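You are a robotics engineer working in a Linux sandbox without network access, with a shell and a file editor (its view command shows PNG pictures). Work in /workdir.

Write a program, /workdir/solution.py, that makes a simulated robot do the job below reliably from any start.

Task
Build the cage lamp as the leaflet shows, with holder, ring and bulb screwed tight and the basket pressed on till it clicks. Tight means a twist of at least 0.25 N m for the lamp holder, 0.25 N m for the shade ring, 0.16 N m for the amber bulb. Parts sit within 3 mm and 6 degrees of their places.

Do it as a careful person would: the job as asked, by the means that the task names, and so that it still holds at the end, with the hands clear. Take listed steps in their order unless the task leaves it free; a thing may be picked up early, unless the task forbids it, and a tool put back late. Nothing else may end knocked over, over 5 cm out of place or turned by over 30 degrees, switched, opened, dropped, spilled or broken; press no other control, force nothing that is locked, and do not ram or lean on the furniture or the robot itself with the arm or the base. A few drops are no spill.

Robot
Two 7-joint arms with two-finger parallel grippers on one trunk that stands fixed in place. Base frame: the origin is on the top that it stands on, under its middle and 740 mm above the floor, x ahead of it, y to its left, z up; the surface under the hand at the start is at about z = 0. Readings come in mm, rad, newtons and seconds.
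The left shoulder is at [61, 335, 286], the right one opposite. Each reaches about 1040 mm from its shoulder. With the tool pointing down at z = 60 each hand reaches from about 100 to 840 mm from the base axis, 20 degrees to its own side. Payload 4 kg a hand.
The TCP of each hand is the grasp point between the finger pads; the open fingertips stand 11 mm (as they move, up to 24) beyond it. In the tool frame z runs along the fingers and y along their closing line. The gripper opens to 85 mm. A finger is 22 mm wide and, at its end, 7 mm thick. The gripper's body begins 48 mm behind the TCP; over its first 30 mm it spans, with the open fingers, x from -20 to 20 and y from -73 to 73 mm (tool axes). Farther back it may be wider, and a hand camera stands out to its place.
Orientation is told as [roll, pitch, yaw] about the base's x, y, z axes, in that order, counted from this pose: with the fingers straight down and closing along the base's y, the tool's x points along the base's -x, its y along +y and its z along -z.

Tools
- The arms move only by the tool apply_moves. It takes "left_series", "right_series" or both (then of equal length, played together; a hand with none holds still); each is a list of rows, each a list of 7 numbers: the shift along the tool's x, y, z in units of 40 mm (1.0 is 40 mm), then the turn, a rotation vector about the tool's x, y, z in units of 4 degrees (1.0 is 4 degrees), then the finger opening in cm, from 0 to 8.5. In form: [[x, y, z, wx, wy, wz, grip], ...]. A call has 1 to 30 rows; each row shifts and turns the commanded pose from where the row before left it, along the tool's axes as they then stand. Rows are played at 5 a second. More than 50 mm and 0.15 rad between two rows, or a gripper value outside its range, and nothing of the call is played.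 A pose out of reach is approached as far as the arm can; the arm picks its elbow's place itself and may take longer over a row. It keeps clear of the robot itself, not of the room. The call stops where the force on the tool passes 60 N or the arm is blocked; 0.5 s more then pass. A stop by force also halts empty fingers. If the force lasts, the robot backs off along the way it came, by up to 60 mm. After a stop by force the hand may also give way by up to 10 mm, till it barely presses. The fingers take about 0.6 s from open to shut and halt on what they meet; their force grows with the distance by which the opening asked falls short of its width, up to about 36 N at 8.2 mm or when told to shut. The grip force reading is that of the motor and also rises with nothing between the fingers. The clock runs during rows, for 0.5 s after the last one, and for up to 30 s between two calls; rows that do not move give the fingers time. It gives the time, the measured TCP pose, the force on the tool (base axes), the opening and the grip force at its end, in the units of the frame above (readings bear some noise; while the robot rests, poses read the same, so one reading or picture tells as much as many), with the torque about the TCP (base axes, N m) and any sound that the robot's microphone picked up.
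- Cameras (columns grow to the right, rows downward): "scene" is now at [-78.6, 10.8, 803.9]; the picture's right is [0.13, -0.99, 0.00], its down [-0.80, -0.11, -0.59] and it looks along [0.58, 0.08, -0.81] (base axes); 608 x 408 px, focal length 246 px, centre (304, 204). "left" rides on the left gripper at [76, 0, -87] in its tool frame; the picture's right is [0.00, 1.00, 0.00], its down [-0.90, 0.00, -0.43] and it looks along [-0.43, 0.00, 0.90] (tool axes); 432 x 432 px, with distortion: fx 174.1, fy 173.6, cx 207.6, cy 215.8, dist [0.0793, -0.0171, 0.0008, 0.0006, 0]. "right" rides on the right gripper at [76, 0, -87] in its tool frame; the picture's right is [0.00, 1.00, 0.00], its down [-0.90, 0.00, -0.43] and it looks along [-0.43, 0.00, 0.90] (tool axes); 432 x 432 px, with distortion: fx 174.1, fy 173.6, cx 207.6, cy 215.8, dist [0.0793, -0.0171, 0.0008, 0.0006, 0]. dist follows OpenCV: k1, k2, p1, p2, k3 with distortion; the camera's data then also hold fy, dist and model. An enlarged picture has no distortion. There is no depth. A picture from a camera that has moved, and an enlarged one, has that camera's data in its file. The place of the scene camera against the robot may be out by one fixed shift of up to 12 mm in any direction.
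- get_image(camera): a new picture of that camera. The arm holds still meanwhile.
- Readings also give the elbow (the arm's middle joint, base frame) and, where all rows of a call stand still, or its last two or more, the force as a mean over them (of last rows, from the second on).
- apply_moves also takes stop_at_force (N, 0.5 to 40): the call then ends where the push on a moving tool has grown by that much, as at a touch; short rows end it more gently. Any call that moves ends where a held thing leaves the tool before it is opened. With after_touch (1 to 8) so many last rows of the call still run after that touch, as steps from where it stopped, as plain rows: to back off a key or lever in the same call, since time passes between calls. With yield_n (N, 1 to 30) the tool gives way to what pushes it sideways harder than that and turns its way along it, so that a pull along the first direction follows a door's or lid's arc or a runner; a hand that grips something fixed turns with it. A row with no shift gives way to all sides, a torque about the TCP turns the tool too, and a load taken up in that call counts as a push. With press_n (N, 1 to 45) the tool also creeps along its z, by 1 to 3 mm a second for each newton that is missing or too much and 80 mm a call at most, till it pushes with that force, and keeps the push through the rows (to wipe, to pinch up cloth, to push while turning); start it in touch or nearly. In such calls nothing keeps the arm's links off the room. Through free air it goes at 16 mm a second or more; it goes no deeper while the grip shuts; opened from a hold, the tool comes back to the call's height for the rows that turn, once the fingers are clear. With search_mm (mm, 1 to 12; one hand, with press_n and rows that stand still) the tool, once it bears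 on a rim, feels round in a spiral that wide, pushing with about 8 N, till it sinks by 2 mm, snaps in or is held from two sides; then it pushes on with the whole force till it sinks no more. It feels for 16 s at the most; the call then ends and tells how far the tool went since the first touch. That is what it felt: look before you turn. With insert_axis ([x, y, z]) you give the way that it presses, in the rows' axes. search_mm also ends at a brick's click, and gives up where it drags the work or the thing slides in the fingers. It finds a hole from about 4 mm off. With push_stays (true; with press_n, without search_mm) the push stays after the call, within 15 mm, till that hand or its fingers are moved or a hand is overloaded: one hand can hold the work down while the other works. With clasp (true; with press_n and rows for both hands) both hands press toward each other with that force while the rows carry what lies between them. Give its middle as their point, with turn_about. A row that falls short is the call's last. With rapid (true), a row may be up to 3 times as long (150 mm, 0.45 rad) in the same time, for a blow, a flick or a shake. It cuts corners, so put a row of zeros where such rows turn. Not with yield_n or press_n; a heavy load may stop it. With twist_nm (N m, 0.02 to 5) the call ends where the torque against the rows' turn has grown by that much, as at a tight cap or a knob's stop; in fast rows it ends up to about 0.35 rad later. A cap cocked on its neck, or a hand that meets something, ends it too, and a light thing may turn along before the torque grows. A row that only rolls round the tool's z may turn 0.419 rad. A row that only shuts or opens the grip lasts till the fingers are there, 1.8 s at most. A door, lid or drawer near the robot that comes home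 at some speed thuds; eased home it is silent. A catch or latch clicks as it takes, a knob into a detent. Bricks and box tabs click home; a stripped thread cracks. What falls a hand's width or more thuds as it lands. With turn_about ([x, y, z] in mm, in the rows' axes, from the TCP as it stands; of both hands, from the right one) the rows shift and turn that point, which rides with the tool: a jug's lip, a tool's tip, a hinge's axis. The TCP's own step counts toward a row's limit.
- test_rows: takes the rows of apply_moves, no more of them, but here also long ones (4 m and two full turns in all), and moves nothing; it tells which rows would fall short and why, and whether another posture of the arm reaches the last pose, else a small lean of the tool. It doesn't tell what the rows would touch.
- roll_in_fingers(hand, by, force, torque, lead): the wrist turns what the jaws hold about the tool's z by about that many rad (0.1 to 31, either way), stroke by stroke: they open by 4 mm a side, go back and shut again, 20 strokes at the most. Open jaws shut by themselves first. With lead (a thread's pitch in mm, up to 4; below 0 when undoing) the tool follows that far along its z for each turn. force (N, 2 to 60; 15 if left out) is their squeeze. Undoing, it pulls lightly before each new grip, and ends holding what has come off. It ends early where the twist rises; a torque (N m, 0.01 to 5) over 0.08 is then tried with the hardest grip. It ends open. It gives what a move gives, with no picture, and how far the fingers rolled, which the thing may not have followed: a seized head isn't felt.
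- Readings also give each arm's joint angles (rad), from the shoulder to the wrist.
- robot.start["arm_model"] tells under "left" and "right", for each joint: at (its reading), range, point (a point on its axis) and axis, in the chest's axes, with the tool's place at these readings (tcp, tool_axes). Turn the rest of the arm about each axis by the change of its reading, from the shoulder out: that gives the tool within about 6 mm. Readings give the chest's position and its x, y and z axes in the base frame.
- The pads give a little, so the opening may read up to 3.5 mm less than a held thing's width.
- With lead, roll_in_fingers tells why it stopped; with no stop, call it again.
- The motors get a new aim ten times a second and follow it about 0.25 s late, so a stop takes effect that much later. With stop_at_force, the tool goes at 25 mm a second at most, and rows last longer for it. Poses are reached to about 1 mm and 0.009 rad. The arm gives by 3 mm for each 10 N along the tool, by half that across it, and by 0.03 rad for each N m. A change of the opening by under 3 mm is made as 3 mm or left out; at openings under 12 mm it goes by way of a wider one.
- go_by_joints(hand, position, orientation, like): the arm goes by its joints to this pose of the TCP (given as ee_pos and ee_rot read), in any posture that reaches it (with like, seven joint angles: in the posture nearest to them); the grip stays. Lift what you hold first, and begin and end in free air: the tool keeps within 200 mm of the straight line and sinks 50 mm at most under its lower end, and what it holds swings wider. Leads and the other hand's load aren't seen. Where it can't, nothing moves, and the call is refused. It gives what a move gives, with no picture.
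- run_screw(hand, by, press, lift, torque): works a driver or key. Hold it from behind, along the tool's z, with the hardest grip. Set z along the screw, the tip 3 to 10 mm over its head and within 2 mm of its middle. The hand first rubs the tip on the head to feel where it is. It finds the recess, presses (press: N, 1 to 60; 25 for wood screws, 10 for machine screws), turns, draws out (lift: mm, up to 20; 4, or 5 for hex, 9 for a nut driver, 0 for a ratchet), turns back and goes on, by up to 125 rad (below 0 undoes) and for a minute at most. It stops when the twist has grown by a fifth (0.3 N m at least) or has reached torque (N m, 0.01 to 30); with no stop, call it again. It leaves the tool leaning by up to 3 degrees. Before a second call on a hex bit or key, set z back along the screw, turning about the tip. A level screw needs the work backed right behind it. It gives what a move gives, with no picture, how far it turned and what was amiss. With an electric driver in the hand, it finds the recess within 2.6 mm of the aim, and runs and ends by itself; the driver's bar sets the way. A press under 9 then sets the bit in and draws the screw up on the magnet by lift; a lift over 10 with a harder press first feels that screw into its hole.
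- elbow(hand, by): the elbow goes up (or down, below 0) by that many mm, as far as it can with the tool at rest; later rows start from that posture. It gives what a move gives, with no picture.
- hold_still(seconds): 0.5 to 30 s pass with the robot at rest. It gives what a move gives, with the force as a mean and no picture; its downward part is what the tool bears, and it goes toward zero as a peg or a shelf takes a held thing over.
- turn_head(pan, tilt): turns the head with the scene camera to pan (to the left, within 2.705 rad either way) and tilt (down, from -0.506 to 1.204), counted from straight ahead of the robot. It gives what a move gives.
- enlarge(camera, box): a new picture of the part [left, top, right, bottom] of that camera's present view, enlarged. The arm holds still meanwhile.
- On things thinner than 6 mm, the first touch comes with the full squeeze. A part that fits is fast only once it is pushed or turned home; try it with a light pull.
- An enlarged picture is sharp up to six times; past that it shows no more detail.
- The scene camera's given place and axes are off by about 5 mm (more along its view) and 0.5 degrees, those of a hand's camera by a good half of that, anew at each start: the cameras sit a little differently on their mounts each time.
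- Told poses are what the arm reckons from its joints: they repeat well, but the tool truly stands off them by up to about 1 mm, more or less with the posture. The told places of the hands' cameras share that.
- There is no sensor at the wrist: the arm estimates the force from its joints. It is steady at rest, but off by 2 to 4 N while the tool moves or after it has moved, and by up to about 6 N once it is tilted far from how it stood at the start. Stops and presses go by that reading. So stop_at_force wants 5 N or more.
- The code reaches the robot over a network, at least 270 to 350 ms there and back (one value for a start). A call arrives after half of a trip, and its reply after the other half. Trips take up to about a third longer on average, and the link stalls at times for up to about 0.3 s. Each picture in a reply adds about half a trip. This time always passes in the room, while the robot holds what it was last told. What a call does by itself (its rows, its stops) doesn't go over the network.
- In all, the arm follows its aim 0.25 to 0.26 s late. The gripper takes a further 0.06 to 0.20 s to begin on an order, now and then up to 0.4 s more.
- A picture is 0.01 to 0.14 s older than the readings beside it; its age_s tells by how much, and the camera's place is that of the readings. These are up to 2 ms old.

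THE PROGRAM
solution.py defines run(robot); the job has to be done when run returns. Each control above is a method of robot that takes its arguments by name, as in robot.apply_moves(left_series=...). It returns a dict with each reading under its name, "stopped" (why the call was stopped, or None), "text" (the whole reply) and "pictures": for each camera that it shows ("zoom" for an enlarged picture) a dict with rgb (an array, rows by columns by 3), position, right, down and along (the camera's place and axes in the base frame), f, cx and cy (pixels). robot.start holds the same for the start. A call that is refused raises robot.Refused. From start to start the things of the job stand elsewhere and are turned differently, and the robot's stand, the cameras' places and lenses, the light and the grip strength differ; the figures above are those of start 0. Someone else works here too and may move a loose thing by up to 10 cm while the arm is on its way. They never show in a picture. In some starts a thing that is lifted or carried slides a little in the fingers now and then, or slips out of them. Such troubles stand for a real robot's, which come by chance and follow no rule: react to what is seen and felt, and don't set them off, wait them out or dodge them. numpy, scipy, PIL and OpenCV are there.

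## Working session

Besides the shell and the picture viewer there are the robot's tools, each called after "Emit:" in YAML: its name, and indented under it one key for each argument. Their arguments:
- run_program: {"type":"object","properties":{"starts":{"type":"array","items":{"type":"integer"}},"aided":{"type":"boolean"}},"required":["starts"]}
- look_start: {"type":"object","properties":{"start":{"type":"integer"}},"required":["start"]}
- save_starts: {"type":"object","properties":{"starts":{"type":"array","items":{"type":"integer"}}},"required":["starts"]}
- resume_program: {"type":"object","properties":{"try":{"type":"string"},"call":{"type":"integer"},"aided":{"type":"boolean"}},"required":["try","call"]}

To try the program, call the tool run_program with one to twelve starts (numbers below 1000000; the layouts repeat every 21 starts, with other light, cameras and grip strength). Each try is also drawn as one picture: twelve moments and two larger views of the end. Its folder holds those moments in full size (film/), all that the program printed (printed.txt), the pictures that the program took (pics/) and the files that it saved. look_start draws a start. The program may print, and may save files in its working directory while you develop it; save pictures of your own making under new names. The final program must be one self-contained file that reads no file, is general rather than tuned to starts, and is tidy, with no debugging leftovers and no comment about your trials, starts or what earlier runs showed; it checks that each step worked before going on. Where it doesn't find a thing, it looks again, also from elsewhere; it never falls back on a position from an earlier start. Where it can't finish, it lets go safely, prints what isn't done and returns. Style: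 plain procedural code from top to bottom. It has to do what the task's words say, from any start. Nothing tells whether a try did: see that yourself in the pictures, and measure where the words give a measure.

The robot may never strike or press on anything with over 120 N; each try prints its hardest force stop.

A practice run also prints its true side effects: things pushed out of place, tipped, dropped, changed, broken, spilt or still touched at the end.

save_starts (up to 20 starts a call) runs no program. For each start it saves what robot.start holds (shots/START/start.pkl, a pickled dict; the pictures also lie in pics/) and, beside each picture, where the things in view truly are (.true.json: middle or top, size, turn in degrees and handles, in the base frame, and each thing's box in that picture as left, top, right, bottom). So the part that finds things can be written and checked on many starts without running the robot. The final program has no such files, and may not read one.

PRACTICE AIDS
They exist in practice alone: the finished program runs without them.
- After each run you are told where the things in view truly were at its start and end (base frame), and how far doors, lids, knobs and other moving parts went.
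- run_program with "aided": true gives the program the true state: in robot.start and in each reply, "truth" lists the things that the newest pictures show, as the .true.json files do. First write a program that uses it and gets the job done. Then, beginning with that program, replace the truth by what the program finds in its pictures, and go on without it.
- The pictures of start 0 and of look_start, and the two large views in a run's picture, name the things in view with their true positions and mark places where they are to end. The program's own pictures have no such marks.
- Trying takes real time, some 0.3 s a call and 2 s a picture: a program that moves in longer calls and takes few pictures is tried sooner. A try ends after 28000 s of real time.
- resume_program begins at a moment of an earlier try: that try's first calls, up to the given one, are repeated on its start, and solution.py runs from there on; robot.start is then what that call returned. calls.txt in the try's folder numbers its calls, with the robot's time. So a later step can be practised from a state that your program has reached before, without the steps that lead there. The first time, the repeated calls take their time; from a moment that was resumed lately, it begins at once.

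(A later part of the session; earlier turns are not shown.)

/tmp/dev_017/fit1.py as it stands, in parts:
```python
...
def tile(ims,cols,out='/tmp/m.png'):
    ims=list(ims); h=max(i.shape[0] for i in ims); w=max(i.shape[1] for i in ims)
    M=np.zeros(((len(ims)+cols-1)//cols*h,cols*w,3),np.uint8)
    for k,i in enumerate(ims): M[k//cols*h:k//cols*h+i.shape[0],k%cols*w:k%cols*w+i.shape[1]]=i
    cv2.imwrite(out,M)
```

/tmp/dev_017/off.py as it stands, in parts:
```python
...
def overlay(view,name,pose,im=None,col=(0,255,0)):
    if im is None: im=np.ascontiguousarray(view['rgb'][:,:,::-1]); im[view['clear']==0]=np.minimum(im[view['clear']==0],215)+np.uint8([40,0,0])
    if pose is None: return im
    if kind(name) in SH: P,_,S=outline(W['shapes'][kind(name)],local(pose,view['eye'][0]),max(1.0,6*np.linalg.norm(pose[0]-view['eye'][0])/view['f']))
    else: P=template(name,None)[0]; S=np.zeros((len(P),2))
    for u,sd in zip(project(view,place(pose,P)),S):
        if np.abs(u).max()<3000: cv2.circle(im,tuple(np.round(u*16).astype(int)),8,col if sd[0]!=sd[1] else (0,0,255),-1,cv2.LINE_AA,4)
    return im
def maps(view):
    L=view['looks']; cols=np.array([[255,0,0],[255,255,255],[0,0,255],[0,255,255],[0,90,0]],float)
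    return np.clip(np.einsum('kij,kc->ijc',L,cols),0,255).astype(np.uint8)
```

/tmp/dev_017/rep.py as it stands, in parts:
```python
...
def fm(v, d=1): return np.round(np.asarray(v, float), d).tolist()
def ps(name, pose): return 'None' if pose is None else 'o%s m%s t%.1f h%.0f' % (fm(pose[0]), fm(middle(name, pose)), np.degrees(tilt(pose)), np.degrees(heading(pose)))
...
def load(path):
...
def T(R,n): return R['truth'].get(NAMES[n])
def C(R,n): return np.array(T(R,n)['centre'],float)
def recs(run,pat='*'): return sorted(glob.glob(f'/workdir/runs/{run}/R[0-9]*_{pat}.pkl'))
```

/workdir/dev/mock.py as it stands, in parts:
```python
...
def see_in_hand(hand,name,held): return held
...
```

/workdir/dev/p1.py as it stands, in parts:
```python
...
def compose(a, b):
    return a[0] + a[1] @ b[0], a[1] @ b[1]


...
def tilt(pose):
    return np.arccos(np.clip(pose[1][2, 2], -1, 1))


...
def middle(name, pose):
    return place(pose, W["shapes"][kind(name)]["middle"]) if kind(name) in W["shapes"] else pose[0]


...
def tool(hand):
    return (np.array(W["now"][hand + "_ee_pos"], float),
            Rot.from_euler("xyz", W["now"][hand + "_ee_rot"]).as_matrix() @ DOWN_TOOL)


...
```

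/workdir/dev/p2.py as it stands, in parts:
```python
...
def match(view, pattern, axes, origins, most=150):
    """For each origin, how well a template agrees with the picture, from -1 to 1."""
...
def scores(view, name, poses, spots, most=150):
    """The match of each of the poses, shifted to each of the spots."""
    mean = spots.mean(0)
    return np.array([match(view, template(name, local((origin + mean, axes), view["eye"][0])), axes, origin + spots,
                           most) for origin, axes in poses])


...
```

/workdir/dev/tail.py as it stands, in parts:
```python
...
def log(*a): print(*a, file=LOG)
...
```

```bash
cd /workdir && sed -n '/> mount ring/,/> seek/p' runs/022_start1/log.txt | cut -c1-260 | head -70; echo; sed -n '/> take cup/,/> take cup call [89]/p' runs/022_start12/log.txt | cut -c1-260 | head -40
```

```text
> mount ring call 207
> take ring call 207
> plan_take ring call 207
= plan_take ring  left [570.0, 216.7, 32.0] z[0.0, 0.0, -1.0] w74 lean0
  208 t429 apply l 1 [299.9, 519.7, 389.9] [0.0, 0.1, -179.8] F [1.5, -1.0, 1.9] Mz -0.05 w 74.4 0.0   
  209 t433 go_by r  [299.7, -520.1, 390.0] [0.1, 0.1, 179.9] F [0.8, -1.2, 0.4] Mz 0.21 w 22.8 0.0 [-0.32, -0.03, 0.34, 1.62, 0.01, 1.54, 0.66]  
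  210 t436 go_by l  [569.6, 216.6, 121.6] [0.2, 0.1, 105.1] F [0.9, -0.6, 2.6] Mz 0.01 w 74.4 0.0 [0.18, 0.69, -0.06, 1.5, 0.04, 0.96, 1.06]  
> measure ring call 212
= measure ring  1.32 o[569.0, 208.9, 9.0] m[569.0, 208.9, 15.5] t0.0 h0
= locate left ring R041_locate True o[569.0, 208.9, 9.0] m[569.0, 208.9, 15.5] t0.0 h0 TRUE ring [569.0, 209.0, 16.0] y-103.0 t0
> plan_take ring call 212
= plan_take ring  left [569.0, 208.9, 31.5] z[0.0, 0.0, -1.0] w74 lean0
  213 t440 apply l 5 [569.2, 208.9, 121.3] [0.2, -0.2, 119.8] F [1.1, -0.1, 0.7] Mz 0.0 w 74.4 0.0   
  214 t442 apply l 3 [569.1, 209.0, 76.3] [0.2, -0.2, 119.8] F [0.5, -0.8, 0.8] Mz -0.02 w 74.4 0.1   
  215 t444 apply l 9 [568.8, 208.9, 31.1] [0.1, -0.2, 119.8] F [0.9, 0.0, 2.4] Mz 0.09 w 74.4 0.0   
= see_in_hand left ring R042_see_in_hand was [0.2, -0.2, 22.1] now [0.5, -0.2, 20.6] d0.1 world o[569.2, 208.6, 10.5] m[569.2, 208.6, 17.0] t0.1 h-60 TRUE ring [569.0, 209.0, 16.0] y-103.0 t0
  217 t447 apply l 1 [568.8, 208.9, 31.1] [0.2, -0.2, 119.8] F [0.7, -0.1, 2.4] Mz 0.12 w 52.8 28.5   
  218 t449 apply l 8 [569.4, 208.9, 51.6] [0.2, -0.2, 119.8] F [1.2, -1.4, 0.4] Mz -0.17 w 52.8 28.9   
  219 t451 apply l 5 [568.9, 208.8, 92.0] [0.2, -0.2, 119.8] F [0.8, -1.2, 1.3] Mz -0.1 w 52.8 28.8   
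= see_in_hand left ring R043_see_in_hand was [0.5, -0.2, 20.6] now [0.2, -0.4, 21.2] d0.0 world o[569.2, 208.8, 70.8] m[569.2, 208.9, 77.3] t0.2 h-60 TRUE ring [569.0, 209.0, 76.0] y-103.0 t0
> put_on left call 220
  221 t454 go_by l  [568.8, 209.0, 201.1] [0.2, -0.2, 119.8] F [0.8, -0.6, 1.1] Mz -0.2 w 51.9 28.0 [0.22, 0.6, -0.02, 1.38, 0.01, 1.17, 0.81]  
  222 t456 go_by l  [541.7, 24.3, 201.6] [0.2, -0.5, 70.8] F [0.6, -0.3, 1.0] Mz -0.02 w 0.0 16.4 [0.47, 0.72, -0.18, 1.17, 0.13, 1.27, 1.25] stopped (left hand): the held thing left the tool; the commanded pose  {'stopped (left hand)': 'the held thing left th
!! put_on the ring slipped out of the fingers
> get_clear call 222
> take ring call 222
> plan_take ring call 222
= plan_take ring  None
  223 t458 apply l 1 [541.9, 25.0, 201.4] [0.2, -0.5, 70.9] F [0.6, -0.1, 1.2] Mz -0.04 w 60.3 0.0   
  224 t460 go_by l  [542.4, 37.9, 171.6] [0.2, -0.2, 89.8] F [1.2, -1.2, 3.0] Mz 0.01 w 60.3 0.0 [0.44, 0.73, -0.19, 1.25, 0.14, 1.18, 0.94]  
> measure ring call 226
= measure ring  0.50 o[518.6, 105.1, 10.9] m[519.9, 107.2, 16.9] t22.1 h59
> measure ring call 227
= measure ring  0.48 o[572.6, 86.8, 0.0] m[572.6, 86.8, 6.5] t0.0 h0
= locate left ring R044_locate False o[542.0, 24.2, 0.0] m[542.0, 24.2, 6.5] t0.0 h0 TRUE ring [543.0, 27.0, 137.0] y-128.0 t39
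> seek ring call 227

> take cup call 65
> plan_take cup call 65
= plan_take cup  right [429.2, -247.1, 32.4] z[0.0, 0.0, -1.0] w72 lean0
  66 t157 apply r 1 [538.8, 0.5, 169.6] [0.0, 0.3, -46.5] F [0.1, 0.6, -0.2] Mz -0.1 w 73.0 0.1   
  67 t160 go_by r  [429.0, -247.4, 169.2] [-0.1, 0.1, -105.9] F [0.3, 1.6, -0.2] Mz -0.06 w 73.0 0.0 [0.16, 0.34, -0.07, 1.94, 0.03, 0.87, 1.05]  
  68 t162 go_by r  [429.4, -246.7, 122.2] [-0.1, 0.0, -105.3] F [0.4, 0.2, 0.8] Mz 0.03 w 73.0 0.0 [0.16, 0.43, -0.07, 2.0, 0.04, 0.72, 1.04]  
> measure cup call 70
= measure cup  1.27 o[428.1, -243.7, 9.0] m[428.1, -243.7, 20.5] t0.0 h0
= locate right cup R020_locate True o[428.1, -243.7, 9.0] m[428.1, -243.7, 20.5] t0.0 h0 TRUE cup [428.0, -244.0, 21.0] y45.0 t0
> plan_take cup call 70
= plan_take cup  right [428.1, -243.7, 32.9] z[0.0, 0.0, -1.0] w72 lean0
  71 t168 apply r 1 [428.4, -243.6, 123.4] [0.0, 0.0, -104.8] F [-0.3, -0.7, 0.1] Mz -0.07 w 73.0 0.0   
  72 t169 apply r 3 [427.6, -243.8, 77.4] [-0.2, 0.0, -104.8] F [-1.0, 0.6, 0.4] Mz 0.18 w 73.0 0.0   
  73 t172 apply r 9 [427.6, -243.4, 32.4] [-0.1, 0.0, -104.8] F [0.4, 1.3, 0.5] Mz 0.09 w 73.0 0.0   
= see_in_hand right cup R021_see_in_hand was [-0.1, 0.6, 23.4] now None d0.0 world None TRUE cup [438.0, -184.0, 21.0] y44.0 t0
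!! take the fingers did not get around the cup
> get_clear call 74
  75 t174 apply r 1 [427.8, -243.4, 32.9] [-0.1, 0.1, -104.8] F [0.5, 1.3, 0.6] Mz 0.08 w 83.6 0.2   
  76 t176 apply r 7 [427.9, -243.8, 122.9] [0.0, 0.1, -104.8] F [0.0, 0.9, -0.3] Mz -0.22 w 83.6 0.1   
> take cup call 76
> plan_take cup call 76
= plan_take cup  right [428.1, -243.7, 32.9] z[0.0, 0.0, -1.0] w72 lean0
  77 t179 apply r 1 [428.3, -243.7, 122.9] [-0.1, 0.1, -104.8] F [-0.4, 0.8, -0.3] Mz -0.17 w 73.0 0.1   
  78 t182 go_by r  [428.3, -243.6, 122.7] [-0.1, 0.0, -134.9] F [0.2, 0.3, 0.5] Mz -0.04 w 73.0 0.0 [0.17, 0.43, -0.07, 2.0, 0.04, 0.72, 0.52]  
> measure cup call 80
= measure cup  1.17 o[438.8, -183.0, 9.0] m[438.8, -183.0, 20.5] t0.0 h0
= locate right cup R022_locate True o[438.8, -183.0, 9.0] m[438.8, -183.0, 20.5] t0.0 h0 TRUE cup [438.0, -184.0, 21.0] y44.0 t0
> plan_take cup call 80
= plan_take cup  right [438.8, -183.0, 32.9] z[0.0, 0.0, -1.0] w72 lean0
  81 t189 go_by r  [438.5, -183.2, 122.9] [-0.1, -0.1, -149.9] F [-0.3, -0.8, 0.5] Mz 0.02 w 73.0 0.1 [0.27, 0.48, -0.14, 1.91, 0.09, 0.76, 0.08]  
> measure cup call 83
= measure cup  1.28 o[438.4, -183.5, 9.0] m[438.4, -183.5, 20.5] t0.0 h0
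= locate right cup R023_locate True o[438.4, -183.5, 9.0] m[438.4, -183.5, 20.5] t0.0 h0 TRUE cup [438.0, -184.0, 21.0] y44.0 t0
> plan_take cup call 83
= plan_take cup  right [438.4, -183.5, 32.9] z[0.0, 0.0, -1.0] w72 lean0
  84 t195 apply r 1 [438.6, -183.4, 122.9] [-0.1, -0.1, -149.9] F [-0.3, -0.7, 0.5] Mz 0.02 w 73.0 0.1   
  85 t196 apply r 3 [438.8, -183.5, 77.5] [-0.1, -0.1, -149.9] F [0.1, 0.5, -0.3] Mz 0.22 w 73.0 0.0   
  86 t199 apply r 9 [438.4, -183.3, 32.1] [-0.1, -0.1, -149.9] F [-0.4, 1.6, 2.2] Mz -0.05 w 73.0 0.1   
= see_in_hand right cup R024_see_in_hand was [-0.1, 0.2, 23.1] now [0.5, 0.4, 21.9] d0.1 world o[439.0, -183.4, 10.2] m[439.0, -183.4, 21.7] t0.1 h30 TRUE cup [438.0, -184.0, 21.0] y44.0 t0
  88 t202 apply r 1 [438.5, -183.3, 32.5] [-0.2, -0.1, -149.9] F [-0.6, 1.6, 2.2] Mz -0.05 w 50.5 34.9   
```

```bash
cd /workdir && grep -l "left the tool" runs/*/log.txt runs/*/printed.txt runs/*/calls.txt 2>/dev/null; for f in $(grep -l "left the tool" runs/*/log.txt); do echo == $f; grep -B4 "left the tool" $f | cut -c1-210; done; ls runs | tr '\n' ' '
```

```text
runs/017_start0/log.txt
runs/017_start1/log.txt
runs/017_start12/log.txt
runs/022_start1/log.txt
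runs/013_start21/printed.txt
runs/014_start63/printed.txt
runs/014_start84/printed.txt
== runs/017_start0/log.txt
> get_clear call 341
  342 t661 apply l 10 [518.3, 110.0, 301.9] [2.1, -74.8, -97.5] F [-1.0, -3.8, -12.7] Mz -0.08 w 43.9 35.7   
> set_down left call 342
  343 t668 go_by l  [425.8, -177.6, 301.2] [-0.1, 16.1, 100.0] F [-0.4, -1.0, -13.2] Mz -0.2 w 43.9 35.3 [0.71, 0.62, -0.34, 1.08, 0.09, 1.21, 0.41]  
  344 t670 go_by l  [436.8, -186.7, 163.3] [-1.2, 17.9, 100.2] F [-0.3, -2.3, -3.2] Mz -0.04 w 0.0 28.7 [0.7, 0.74, -0.31, 1.34, 0.12, 0.8, 0.41] stopped (left hand): the held thing left the tool; the commanded
== runs/017_start1/log.txt
> get_clear call 512
  513 t920 apply l 10 [537.2, 25.1, 304.1] [-0.5, 60.7, 54.8] F [2.2, -2.3, -8.8] Mz -0.53 w 44.7 28.4   
> set_down left call 513
  514 t925 go_by l  [426.4, -188.7, 364.2] [-12.2, -25.2, 46.3] F [0.7, 1.1, -8.0] Mz -0.11 w 44.4 28.3 [1.16, 0.81, -0.1, 0.57, 0.56, 1.73, 1.26]  
  515 t928 go_by l  [434.4, -206.0, 159.9] [-3.6, -28.8, 25.3] F [1.2, 0.2, 1.0] Mz 0.05 w 0.0 22.5 [1.13, 0.92, -0.13, 1.02, 0.65, 1.25, 1.28] stopped (left hand): the held thing left the tool; the commanded p
== runs/017_start12/log.txt
> get_clear call 465
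  466 t934 apply r 10 [529.4, 8.3, 306.0] [-1.1, -59.6, -30.8] F [-2.2, 0.4, -12.1] Mz 0.02 w 44.1 34.5   
> set_down right call 466
  467 t940 go_by r  [363.7, -143.2, 306.2] [10.6, 28.1, -38.3] F [-0.7, 1.8, -10.0] Mz -0.01 w 44.5 34.6 [-0.11, 0.24, -0.31, 1.73, -0.43, 1.37, 2.36]  
  468 t942 go_by r  [382.1, -133.5, 179.0] [4.3, 31.6, -52.4] F [0.5, -0.6, -0.1] Mz -0.06 w 35.0 0.1 [-0.03, 0.47, -0.22, 1.9, -0.49, 1.04, 2.34] stopped (right hand): the held thing left the tool; the command
== runs/022_start1/log.txt
  219 t451 apply l 5 [568.9, 208.8, 92.0] [0.2, -0.2, 119.8] F [0.8, -1.2, 1.3] Mz -0.1 w 52.8 28.8   
= see_in_hand left ring R043_see_in_hand was [0.5, -0.2, 20.6] now [0.2, -0.4, 21.2] d0.0 world o[569.2, 208.8, 70.8] m[569.2, 208.9, 77.3] t0.2 h-60 TRUE ring [569.0, 209.0, 76.0] y-103.0 t0
> put_on left call 220
  221 t454 go_by l  [568.8, 209.0, 201.1] [0.2, -0.2, 119.8] F [0.8, -0.6, 1.1] Mz -0.2 w 51.9 28.0 [0.22, 0.6, -0.02, 1.38, 0.01, 1.17, 0.81]  
  222 t456 go_by l  [541.7, 24.3, 201.6] [0.2, -0.5, 70.8] F [0.6, -0.3, 1.0] Mz -0.02 w 0.0 16.4 [0.47, 0.72, -0.18, 1.17, 0.13, 1.27, 1.25] stopped (left hand): the held thing left the tool; the commanded pos
002_start1 004_start0 005_start0 006_start0 007_start0 008_start0 009_start0 010_start0 011_start0 012_start1 012_start12 012_start16 012_start19 012_start20 012_start7 013_start0 013_start21 013_start42 014_start0 014_start42 014_start63 014_start84 015_start105 015_start21 015_start63 015_start84 016_start0 017_start0 017_start1 017_start12 017_start4 018_start0 019_start0 020_start0 021_start0 022_start0 022_start1 022_start12 022_start4 
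```

View /workdir/runs/022_start1/film.png

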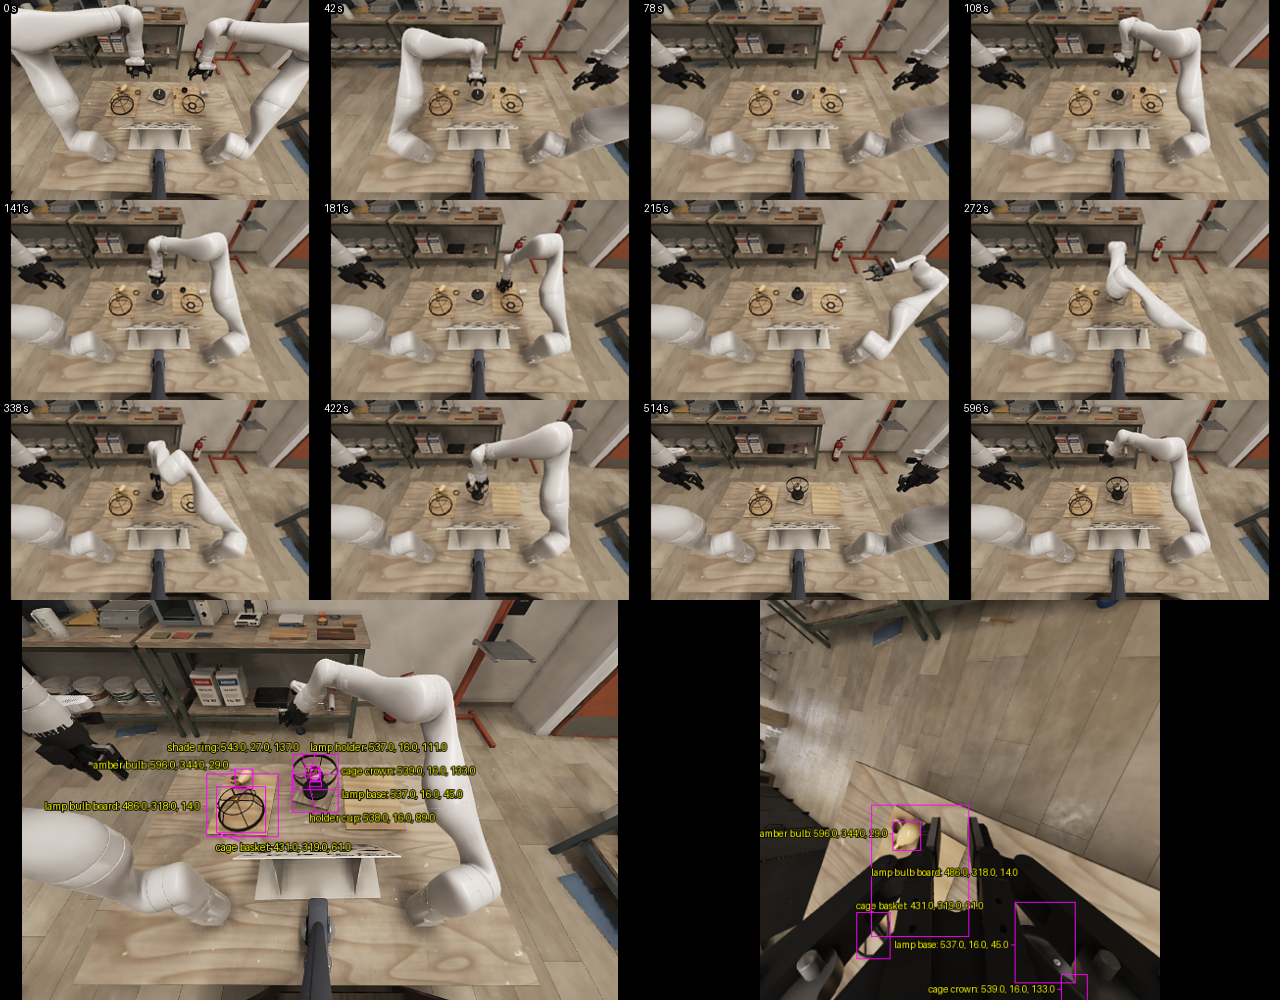

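```bash
cd /workdir && for f in runs/013_start21 runs/014_start63 runs/014_start84; do echo == $f; grep -B4 -A1 "left the tool" $f/printed.txt | cut -c1-230; done; grep -E "^  22[0-2] " runs/022_start1/log.txt; grep -E "^ *22[0-3][ .:]" runs/022_start1/calls.txt | cut -c1-400; echo; sed -n '/> take ring/,/> screw/p' runs/017_start1/log.txt | cut -c1-200 | head -40
```

```text
== runs/013_start21
down t 18.3 [647.4, -128.5, 50.8] [0.003, 0.0, -0.002] F [-0.7, 0.6, 0.7] M [-0.12, -0.07, 0.34] w 40.3 0.0  
grip t 19.8 [647.1, -128.6, 50.5] [0.003, 0.0, -0.002] F [-1.5, 0.9, 0.8] M [-0.08, -0.18, 0.29] w 19.6 29.4  
lift t 21.3 [647.0, -127.6, 160.6] [0.005, -0.001, 0.0] F [-0.9, 1.0, -0.7] M [-0.01, -0.2, 0.04] w 0.0 19.7 stopped in row 3 (right hand): the held thing left the tool; the commanded pose is now the 
ins t 26.7 [459.9, 22.1, 113.9] [0.002, 0.0, 0.0] F [-1.7, -0.2, 2.4] M [0.18, -0.21, 0.15] w 0.0 19.2 stopped in row 2 (right hand): the force on the tool changed by as much as was asked; the  
== runs/014_start63
lift stem t 23.2 [647.0, -128.4, 169.6] yaw -60.0 F [-0.4, 0.8, -0.8] Mz 0.09 w 19.5 38.9  
   TRUE base [460.0, 22.0, 45.0] y-64 t0
ins stem bottom 42.2 t 30.4 [460.0, 22.6, 83.7] yaw -60.0 F [-0.3, 0.3, 1.0] Mz 0.02 w 19.5 38.5 stopped in row 2 (right hand): the force on the tool changed by as much as was asked; the commanded pose now lies on the row's line, 
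lift cup t 41.4 [629.9, -210.9, 168.3] yaw -59.9 F [0.9, 0.6, -0.3] Mz 0.1 w 0.0 31.0 stopped in row 4 (right hand): the held thing left the tool; the commanded pose is now the measured one 
lift cup t 47.9 [626.6, -214.5, 170.7] yaw -60.0 F [0.1, 0.1, 0.2] Mz 0.07 w 3.9 2.9 stopped in row 4 (right hand): the held thing left the tool; the commanded pose is now the measured one 
lift cup t 54.6 [629.3, -217.1, 168.6] yaw -59.9 F [0.2, -0.1, 0.0] Mz -0.1 w 0.0 30.7 stopped in row 4 (right hand): the held thing left the tool; the commanded pose is now the measured one 
   TRUE base [460.0, 22.0, 45.0] y-64 t0
== runs/014_start84
ins stem bottom 42.1 t 26.5 [460.2, 22.3, 83.6] yaw -60.2 F [0.7, -0.5, 1.6] Mz 0.03 w 19.6 32.1 stopped in row 2 (right hand): the force on the tool changed by as much as was asked; the commanded pose now lies on the row's line, 
lift cup t 37.4 [629.7, -211.5, 170.1] yaw -60.1 F [1.6, -1.0, -0.8] Mz 0.02 w 51.2 31.7  
   TRUE base [460.0, 22.0, 45.0] y-64 t0
ins cup bottom 77.7 t 43.7 [460.0, 22.2, 102.6] yaw -60.1 F [0.7, -1.0, 1.8] Mz 0.01 w 51.2 31.5 stopped in row 1 (right hand): the force on the tool changed by as much as was asked; the commanded pose now lies on the row's line, 
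lift holder t 55.7 [643.9, -328.2, 199.7] yaw -60.1 F [0.9, -0.6, -1.2] Mz 0.06 w 0.0 20.4 stopped in row 4 (right hand): the held thing left the tool; the commanded pose is now the measured one 
lift holder t 62.4 [649.3, -323.8, 193.7] yaw -60.1 F [0.4, 0.2, 0.2] Mz -0.09 w 0.0 25.7 stopped in row 4 (right hand): the held thing left the tool; the commanded pose is now the measured one 
no ik [ 729. 9502.  200.] [10216.25858877 10232.2083803  10353.04491412 10553.05453414]
  221 t454 go_by l  [568.8, 209.0, 201.1] [0.2, -0.2, 119.8] F [0.8, -0.6, 1.1] Mz -0.2 w 51.9 28.0 [0.22, 0.6, -0.02, 1.38, 0.01, 1.17, 0.81]  
  222 t456 go_by l  [541.7, 24.3, 201.6] [0.2, -0.5, 70.8] F [0.6, -0.3, 1.0] Mz -0.02 w 0.0 16.4 [0.47, 0.72, -0.18, 1.17, 0.13, 1.27, 1.25] stopped (left hand): the held thing left the tool; the commanded pose  {'stopped (left hand)': 'the held thing left the tool; the commanded pose is now the measured one'}
220 451.4 s enlarge
221 453.8 s go_by_joints
222 456.2 s go_by_joints
223 458.4 s apply_moves

> take ring call 366
> plan_take ring call 366
= plan_take ring  left [570.0, 216.7, 32.0] z[0.0, 0.0, -1.0] w74 lean0
  367 t636 apply l 1 [300.2, 519.5, 389.9] [-0.2, 0.1, -179.8] F [1.4, -1.6, 1.2] Mz 0.01 w 74.4 0.0   
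  368 t641 go_by r  [299.6, -520.1, 389.9] [-0.1, 0.0, 180.0] F [1.2, -1.1, -0.6] Mz 0.12 w 22.8 0.1 [-0.4, -0.03, 0.26, 1.62, 0.01, 1.55, 0.66]  
  369 t644 go_by l  [569.7, 216.1, 121.8] [-0.2, -0.2, 105.1] F [1.1, -0.1, 2.4] Mz -0.06 w 74.4 0.1 [0.18, 0.68, -0.07, 1.5, 0.06, 0.96, 1.04]  
> measure ring call 371
= measure ring  1.32 o[569.5, 208.0, 10.9] m[569.5, 208.2, 17.4] t1.1 h106
= locate left ring R041_locate True o[569.5, 208.0, 10.9] m[569.5, 208.2, 17.4] t1.1 h106 TRUE ring [569.0, 209.0, 16.0] y-103.0 t0
> plan_take ring call 371
= plan_take ring  left [569.4, 208.4, 33.4] z[0.01, -0.02, -1.0] w74 lean0
  372 t649 apply l 5 [568.9, 210.1, 123.2] [0.2, 0.8, 120.5] F [-0.8, -0.6, 0.8] Mz -0.05 w 74.4 0.0   
  373 t650 apply l 3 [569.1, 209.5, 78.0] [0.2, 0.7, 120.5] F [0.0, 0.7, 1.4] Mz 0.11 w 74.4 0.0   
  374 t653 apply l 9 [569.3, 207.9, 33.2] [0.2, 0.8, 120.5] F [-1.4, -2.0, 0.9] Mz 0.05 w 74.4 0.1   
= see_in_hand left ring R042_see_in_hand was [-0.3, -0.3, 22.3] now [-0.8, -0.5, 22.8] d0.8 world o[569.4, 208.5, 10.4] m[569.4, 208.5, 16.9] t0.3 h-59 TRUE ring [569.0, 209.0, 16.0] y-103.0 t0
  376 t656 apply l 1 [569.4, 208.7, 33.2] [0.2, 0.8, 120.9] F [-1.1, -1.8, 1.1] Mz -0.04 w 52.5 28.6   
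  377 t658 apply l 8 [569.7, 209.0, 53.3] [0.2, 0.8, 120.9] F [0.1, -0.4, -0.6] Mz 0.02 w 52.5 28.6   
  378 t660 apply l 5 [570.0, 208.1, 93.3] [0.2, 0.8, 120.9] F [0.1, -0.8, 1.2] Mz -0.1 w 52.5 28.9   
= see_in_hand left ring R043_see_in_hand was [-0.8, -0.5, 22.8] now [-1.1, -0.4, 22.6] d0.2 world o[569.9, 208.9, 70.7] m[569.9, 208.9, 77.2] t0.0 h-59 TRUE ring [570.0, 209.0, 76.0] y-103.0 t0
> put_on left call 379
  380 t663 go_by l  [570.0, 208.4, 202.9] [0.2, 0.8, 120.9] F [1.3, -1.3, 0.6] Mz 0.09 w 52.5 28.5 [0.22, 0.59, -0.01, 1.39, -0.01, 1.16, 0.81]  
  381 t665 go_by l  [537.9, 15.4, 202.1] [-0.1, 0.9, 118.7] F [2.4, -0.4, 1.2] Mz 0.0 w 52.5 29.3 [0.48, 0.7, -0.19, 1.19, 0.12, 1.25, 0.41]  
= see_in_hand left ring R044_see_in_hand was [-1.1, -0.4, 22.6] now [-0.6, -0.8, 22.4] d0.1 world o[538.5, 16.0, 179.7] m[538.5, 16.0, 186.2] t0.4 h-61 TRUE ring [538.0, 16.0, 185.0] y-105.0 t0
= locate_lamp left R045_locate_lamp o[536.9, 17.1, 0.0] m[536.9, 17.1, 87.5] t0.0 h164 TRUE lamp [537.0, 16.0, 45.0] y-19.0 t0
  384 t667 apply l 1 [536.4, 15.9, 202.3] [0.4, 0.7, 118.7] F [2.1, 0.1, 0.1] Mz 0.02 w 52.5 28.4   
  385 t669 apply l 5 [536.7, 16.5, 166.3] [0.4, 0.7, 118.7] F [-0.8, -0.8, 1.2] Mz -0.04 w 52.5 28.5   
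  386 t671 apply l 6 [536.9, 15.9, 146.1] [0.4, 0.7, 118.7] F [0.6, -0.3, 3.1] Mz -0.05 w 52.5 28.6  stopped in row 6 (left hand): the force on the tool changed by as much {'stopped in row 6 (left han
  387 t673 apply l 1 [535.9, 15.8, 146.5] [0.4, 0.7, 118.7] F [1.1, 0.6, 2.1] Mz -0.1 w 74.4 0.2   
  388 t675 apply l 7 [535.9, 17.6, 236.6] [0.3, 0.7, 118.7] F [0.5, -1.7, 2.0] Mz -0.04 w 74.4 0.2   
= locate_lamp left  o[536.5, 17.5, 0.0] m[536.5, 17.5, 87.5] t0.0 h164 TRUE lamp [537.0, 16.0, 45.0] y-19.0 t0
= see_on_lamp left ring 122 R046_see_on_lamp 0.73 o[537.1, 16.1, 124.3] m[537.1, 16.1, 130.8] t0.5 h164 TRUE ring [537.0, 16.0, 129.0] y-105.0 t0 TRUE lamp [537.0, 16.0, 45.0] y-19.0 t0
> screw left ring call 390
```

```bash
cd /workdir && python3 - <<'E'
import re,glob,numpy as np
for f in sorted(glob.glob('runs/0[12]*/log.txt')):
    n=0
    for l in open(f):
        m=re.match(r'= see_in_hand (\w+) (\w+) (\S+) was (\[.*?\]) now (\[.*?\]) d([\d.]+)',l)
        if m:
            n+=1
            d=np.subtract(eval(m[5]),eval(m[4]))
            if np.linalg.norm(d)>2.2 or float(m[6])>2.5: print(f[5:18],m[2],m[3],d.round(1),m[6])
    print(f,n)
E
cat /tmp/b.py | head -30
```

```text
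runs/016_start0/log.txt 9
runs/017_start0/log.txt 19
runs/017_start1/log.txt 20
runs/017_start12/log.txt 25
017_start4/lo stem R020_see_in_hand [-3.2 -0.1  5.2] 25.8
017_start4/lo stem R022_see_in_hand [ 3.7 -0.6 -3.7] 26.0
017_start4/lo cup R028_see_in_hand [-0.8 -0.1  4.7] 0.6
017_start4/lo crown R074_see_in_hand [ 1.4 -1.6  3.4] 1.5
017_start4/lo bulb R093_see_in_hand [ 1.4  0.2 -2.3] 1.9
runs/017_start4/log.txt 42
runs/018_start0/log.txt 0
runs/019_start0/log.txt 0
runs/020_start0/log.txt 0
runs/021_start0/log.txt 0
runs/022_start0/log.txt 21
022_start1/lo crown R038_see_in_hand [-0.2 -0.9  2.7] 1.1
runs/022_start1/log.txt 14
runs/022_start12/log.txt 25
022_start4/lo bulb R056_see_in_hand [ 1.3 -0.2 -2.1] 1.9
runs/022_start4/log.txt 23
import re,sys,glob
for f in sorted(glob.glob('/workdir/runs/'+sys.argv[1]+'_start*/log.txt')):
    name=None
    for l in open(f):
        if l.startswith('> screw'): name=l.split()[3]; tot=0; last=None; pw=99; zs=[]
        elif l.startswith(('> mount','= see_on')) and name: print(f.split('/')[-2],name,'total',round(tot),'turns %.2f'%(tot/360)); name=None
        elif name and l.startswith('  ') and ' apply ' in l:
            m=re.findall(r'\[([^]]*)\]',l); yaw=float(m[1].split(',')[2]); g=float(re.search(r' w (\S+) (\S+)',l).group(2))
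            if last is not None and g>10 and pw>10:
                d=(last-yaw)%360
                tot+= d-360 if d>350 else d
            last=yaw; pw=g
```

```bash
cd /workdir && sed -i 's/name=l.split()\[3\]/name=l.split()[2]/' /tmp/b.py && python3 /tmp/b.py 022; grep -h "see_in_hand.*\(cup\|stem\|crown\)" runs/017_start4/log.txt | cut -c1-230 | sed -n '1,16p'; grep -h "see_in_hand.*crown" runs/022_start1/log.txt | cut -c1-230
```

```text
022_start0 holder total 1504 turns 4.18
022_start0 ring total 1216 turns 3.38
022_start0 bulb total 1096 turns 3.05
022_start1 holder total 1485 turns 4.12
022_start12 holder total 1477 turns 4.10
022_start12 ring total 1105 turns 3.07
022_start12 bulb total 1095 turns 3.04
022_start4 holder total 1471 turns 4.08
022_start4 ring total 1116 turns 3.10
022_start4 bulb total 1099 turns 3.05
= see_in_hand right stem R015_see_in_hand was [16.8, 0.3, 40.1] now [17.1, -0.1, 39.3] d0.6 world o[557.8, -75.6, 10.8] m[557.1, -93.5, 10.6] t90.6 h-91 TRUE stem [557.0, -93.0, 10.0] y-2.0 t90
= see_in_hand right stem R016_see_in_hand was [17.1, -0.1, 39.3] now [17.5, -0.0, 39.3] d0.6 world o[558.1, -76.0, 71.2] m[557.5, -94.0, 71.2] t90.0 h-2 TRUE stem [557.0, -94.0, 70.0] y-2.0 t90
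= see_in_hand right stem R018_see_in_hand was [-0.2, 0.2, 36.6] now [0.1, 0.2, 35.4] d0.2 world o[391.8, -82.1, 1.2] m[391.8, -82.0, 19.2] t0.2 h60 TRUE stem [391.0, -83.0, 18.0] y-19.0 t180
= see_in_hand right stem R019_see_in_hand was [0.1, 0.2, 35.4] now [0.2, 0.1, 35.9] d0.2 world o[392.1, -82.1, 61.8] m[392.1, -82.1, 79.8] t0.2 h60 TRUE stem [391.0, -83.0, 79.0] y-18.0 t180
= see_in_hand right stem R020_see_in_hand was [0.2, 0.1, 35.9] now [-3.0, -0.0, 41.1] d25.8 world o[510.4, 29.9, 109.0] m[517.5, 33.2, 125.2] t25.8 h25 TRUE stem [512.0, 31.0, 130.0] y-52.0 t180
= see_in_hand right stem R022_see_in_hand was [-3.0, -0.0, 41.1] now [0.7, -0.6, 37.4] d26.0 world o[514.2, 32.5, 120.2] m[507.0, 29.3, 136.4] t26.1 h25 TRUE stem [506.0, 28.0, 135.0] y-53.0 t154
= see_in_hand right cup R026_see_in_hand was [0.7, -0.0, 23.8] now [1.2, 0.0, 22.8] d0.2 world o[628.0, -216.3, 10.0] m[628.0, -216.3, 21.5] t0.2 h-60 TRUE cup [627.0, -216.0, 21.0] y166.0 t0
= see_in_hand right cup R027_see_in_hand was [1.2, 0.0, 22.8] now [-0.4, -0.5, 23.0] d0.2 world o[628.6, -215.6, 70.3] m[628.7, -215.7, 81.8] t0.2 h-60 TRUE cup [628.0, -215.0, 81.0] y166.0 t0
= see_in_hand right cup R028_see_in_hand was [-0.4, -0.5, 23.0] now [-1.2, -0.6, 27.7] d0.6 world o[512.5, 32.0, 110.5] m[512.6, 31.9, 122.0] t0.5 h-35 TRUE cup [511.0, 32.0, 121.0] y-170.0 t1
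= see_in_hand right crown R040_see_in_hand was [-0.1, 87.9, 56.2] now [0.3, 87.8, 56.0] d0.1 world o[462.7, -273.4, 10.5] m[462.6, -273.4, 32.0] t0.3 h71 TRUE crown [462.0, -274.0, 30.0] y71.0 t0
= see_in_hand right crown R041_see_in_hand was [0.3, 87.8, 56.0] now [0.9, 86.9, 56.9] d0.7 world o[462.3, -272.2, 70.3] m[462.5, -272.2, 91.7] t0.6 h71 TRUE crown [462.0, -273.0, 90.0] y72.0 t1
= see_in_hand right crown R042_see_in_hand was [0.9, 86.9, 56.9] now [1.2, 86.5, 58.0] d0.5 world o[512.6, 31.7, 163.7] m[512.7, 31.9, 185.1] t0.5 h130 TRUE crown [513.0, 32.0, 183.0] y132.0 t1
= see_in_hand right crown R044_see_in_hand was [1.2, 86.5, 58.0] now [0.8, 86.7, 58.3] d0.1 world o[513.4, 31.4, 164.4] m[513.4, 31.5, 185.9] t0.2 h157 TRUE crown [513.0, 31.0, 184.0] y159.0 t0
= see_in_hand right crown R046_see_in_hand was [0.8, 86.7, 58.3] now [0.7, 86.7, 58.3] d0.1 world o[513.2, 31.7, 164.7] m[513.1, 31.7, 186.1] t0.4 h-178 TRUE crown [513.0, 32.0, 184.0] y-176.0 t0
= see_in_hand right crown R048_see_in_hand was [0.7, 86.7, 58.3] now [0.7, 86.5, 58.4] d0.0 world o[512.5, 31.5, 164.7] m[512.5, 31.6, 186.1] t0.2 h-152 TRUE crown [512.0, 32.0, 185.0] y-150.0 t0
= see_in_hand right crown R051_see_in_hand was [-0.0, 87.7, 56.7] now [0.2, 87.5, 56.1] d0.0 world o[470.1, -239.4, 10.7] m[470.0, -239.3, 32.2] t0.3 h123 TRUE crown [470.0, -240.0, 30.0] y123.0 t0
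= see_in_hand right crown R036_see_in_hand was [0.2, 87.5, 56.7] now [0.3, 86.9, 55.5] d0.3 world o[441.5, -265.5, 10.2] m[441.4, -265.4, 31.6] t0.3 h77 TRUE crown [440.0, -265.0, 30.0] y-163.0 t0
= see_in_hand right crown R037_see_in_hand was [0.3, 86.9, 55.5] now [-0.4, 86.5, 56.7] d1.1 world o[441.6, -265.2, 69.5] m[441.9, -265.4, 90.9] t0.8 h77 TRUE crown [441.0, -265.0, 89.0] y-163.0 t1
= see_in_hand right crown R038_see_in_hand was [-0.4, 86.5, 56.7] now [-0.6, 85.6, 59.4] d1.1 world o[537.2, 14.5, 161.7] m[537.6, 14.4, 183.1] t1.3 h105 TRUE crown [537.0, 15.0, 180.0] y-139.0 t1
```

```bash
cd /workdir && export OMP_NUM_THREADS=1 OPENBLAS_NUM_THREADS=1 && cat > /tmp/ih.py <<'E'
exec(open('/workdir/dev/rep.py').read())
import sys
E=[]
for p in sum([recs(r,'see_in_hand') for r in sys.argv[1:]],[]):
    R=load(p); h,n,held=R['args']
    if not T(R,n): continue
    o=see_in_hand(h,n,held)
    if o is None: print(p[14:],n,'None'); continue
    w=compose(tool(h),o); d=middle(n,w)-C(R,n); t=T(R,n)['tilt']; dt=min(abs(np.degrees(tilt(w))-t),abs(180-np.degrees(tilt(w))-t))
    E.append(np.r_[d,dt])
    if np.linalg.norm(d-[0,0,1.2])>2.2 or dt>2.5: print(p[14:],n,fm(d),round(dt,1),flush=True)
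E=np.array(E); print(len(E),fm(np.median(E,0)),fm(E.std(0),2))
E
(python3 /tmp/ih.py '017*' > /tmp/o1.txt &) ; python3 /tmp/ih.py '022*'; sleep 25; cat /tmp/o1.txt; cat dev/off.py
```

```text
022_start0/R052_see_in_hand.pkl bulb [-0.4, 1.3, -0.6] 1.1
022_start12/R021_see_in_hand.pkl cup None
83 [0.5, -0.1, 1.1, 0.3] [0.57, 0.68, 0.68, 0.27]
017_start0/R057_see_in_hand.pkl bulb None
017_start1/R036_see_in_hand.pkl crown [1.6, -1.4, 1.9] 0.4
017_start12/R063_see_in_hand.pkl bulb [-2.7, 1.3, -0.2] 0.8
017_start4/R020_see_in_hand.pkl stem [5.5, 2.2, -4.8] 25.8
017_start4/R074_see_in_hand.pkl crown [0.9, 1.4, 2.8] 0.1
017_start4/R094_see_in_hand.pkl bulb [0.1, 2.3, 1.3] 0.9
108 [0.5, 0.1, 1.2, 0.3] [0.84, 0.72, 0.89, 2.45]
import pickle,glob,sys,time,json
exec(open('/workdir/dev/p1.py').read()); exec(open('/workdir/dev/p2.py').read())
def fresh():
    W.clear(); W.update(mount={c:(np.zeros(3),np.eye(3)) for c in HANDS+('scene',)},table={},poses={},shapes=SH)
SH={n:make_shape(o,[SPOKES[n]] if n in SPOKES else []) for n,o in PROFILES.items()}
NAMES={'lamp':'lamp base','stem':'brass stem','cup':'holder cup','holder':'lamp holder','crown':'cage crown','ring':'shade ring','bulb':'amber bulb','basket':'cage basket','leaflet':'cage lamp leaflet','stem board':'lamp stem board','bulb board':'lamp bulb board'}
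def tile(ims,cols,out='/tmp/m.png'):
    ims=list(ims); h=max(i.shape[0] for i in ims); w=max(i.shape[1] for i in ims)
    M=np.zeros(((len(ims)+cols-1)//cols*h,cols*w,3),np.uint8)
    for k,i in enumerate(ims): M[k//cols*h:k//cols*h+i.shape[0],k%cols*w:k%cols*w+i.shape[1]]=i
    cv2.imwrite(out,M)
def overlay(view,name,pose,im=None,col=(0,255,0)):
    if im is None: im=np.ascontiguousarray(view['rgb'][:,:,::-1]); im[view['clear']==0]=np.minimum(im[view['clear']==0],215)+np.uint8([40,0,0])
    if pose is None: return im
    if kind(name) in SH: P,_,S=outline(W['shapes'][kind(name)],local(pose,view['eye'][0]),max(1.0,6*np.linalg.norm(pose[0]-view['eye'][0])/view['f']))
    else: P=template(name,None)[0]; S=np.zeros((len(P),2))
    for u,sd in zip(project(view,place(pose,P)),S):
        if np.abs(u).max()<3000: cv2.circle(im,tuple(np.round(u*16).astype(int)),8,col if sd[0]!=sd[1] else (0,0,255),-1,cv2.LINE_AA,4)
    return im
def maps(view):
    L=view['looks']; cols=np.array([[255,0,0],[255,255,255],[0,0,255],[0,255,255],[0,90,0]],float)
    return np.clip(np.einsum('kij,kc->ijc',L,cols),0,255).astype(np.uint8)
```

```bash
cd /workdir && export OMP_NUM_THREADS=1 OPENBLAS_NUM_THREADS=1 && cat > /tmp/v.py <<'E'
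exec(open('/workdir/dev/rep.py').read())
ims=[]
_fit=fit
def fit(*a,**k):
    r=_fit(*a,**k); print('   fit %.2f col %.2f'%(r[0],scores(a[0],a[1],[r[1]],np.zeros((1,3)))[0,0]),ps(a[1],r[1])); return r
for p in sys.argv[1:]:
    R=load('/workdir/runs/'+p+'_see_in_hand.pkl'); h,n,held=R['args']
    o=see_in_hand(h,n,held); print(p,T(R,n))
    v=VIEWS[-1]
    im=overlay(v,n,compose(tool(h),held),col=(255,0,0)); ims.append(im); ims.append(overlay(v,n,o and compose(tool(h),o))); ims.append(maps(v))
tile(ims,3)
E
python3 /tmp/v.py 017_start4/R020 017_start0/R057 017_start12/R063
```

```text
   fit 0.66 col 0.53 o[513.3, 31.3, 113.7] m[513.3, 31.4, 131.7] t0.2 h25
   fit 0.64 col 0.81 o[510.4, 29.9, 109.0] m[517.5, 33.2, 125.2] t25.8 h25
   fit 0.47 col 0.59 o[512.6, 31.0, 113.9] m[518.3, 33.8, 130.8] t20.5 h25
   fit 0.58 col 0.60 o[511.3, 30.3, 109.5] m[512.5, 31.0, 127.5] t4.4 h25
017_start4/R020 {'name': 'brass stem', 'centre': [512.0, 31.0, 130.0], 'size': [20.0, 20.0, 36.0], 'yaw': -52.0, 'tilt': 180, 'foot_top_z': [112.0, 148.0]}
   fit 0.21 col 0.30 o[517.9, 98.7, 181.1] m[517.3, 99.4, 230.6] t1.1 h85
   fit 0.12 col 0.39 o[521.6, 132.2, 205.2] m[519.1, 112.2, 250.4] t24.0 h85
   fit 0.19 col 0.35 o[516.8, 85.7, 185.1] m[516.8, 92.4, 234.1] t7.8 h84
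   fit 0.18 col 0.32 o[515.8, 71.5, 183.4] m[517.0, 90.2, 229.2] t22.2 h84
017_start0/R057 {'name': 'amber bulb', 'centre': [518.0, 99.0, 230.0], 'size': [45.0, 45.0, 99.0], 'yaw': -18.0, 'tilt': 1, 'foot_top_z': [180.0, 280.0]}
   fit 0.59 col 0.70 o[536.4, 4.1, 179.3] m[536.3, 4.3, 228.8] t0.2 h145
   fit 0.24 col 0.73 o[519.8, 15.9, 191.0] m[536.6, 4.3, 236.1] t24.4 h145
   fit 0.61 col 0.70 o[535.6, 4.7, 180.0] m[536.9, 3.9, 229.5] t1.8 h145
   fit 0.61 col 0.70 o[535.2, 5.0, 180.1] m[536.8, 3.9, 229.5] t2.2 h145
017_start12/R063 {'name': 'amber bulb', 'centre': [539.0, 3.0, 229.0], 'size': [45.0, 45.0, 99.0], 'yaw': 112.0, 'tilt': 1, 'foot_top_z': [179.0, 279.0]}
```

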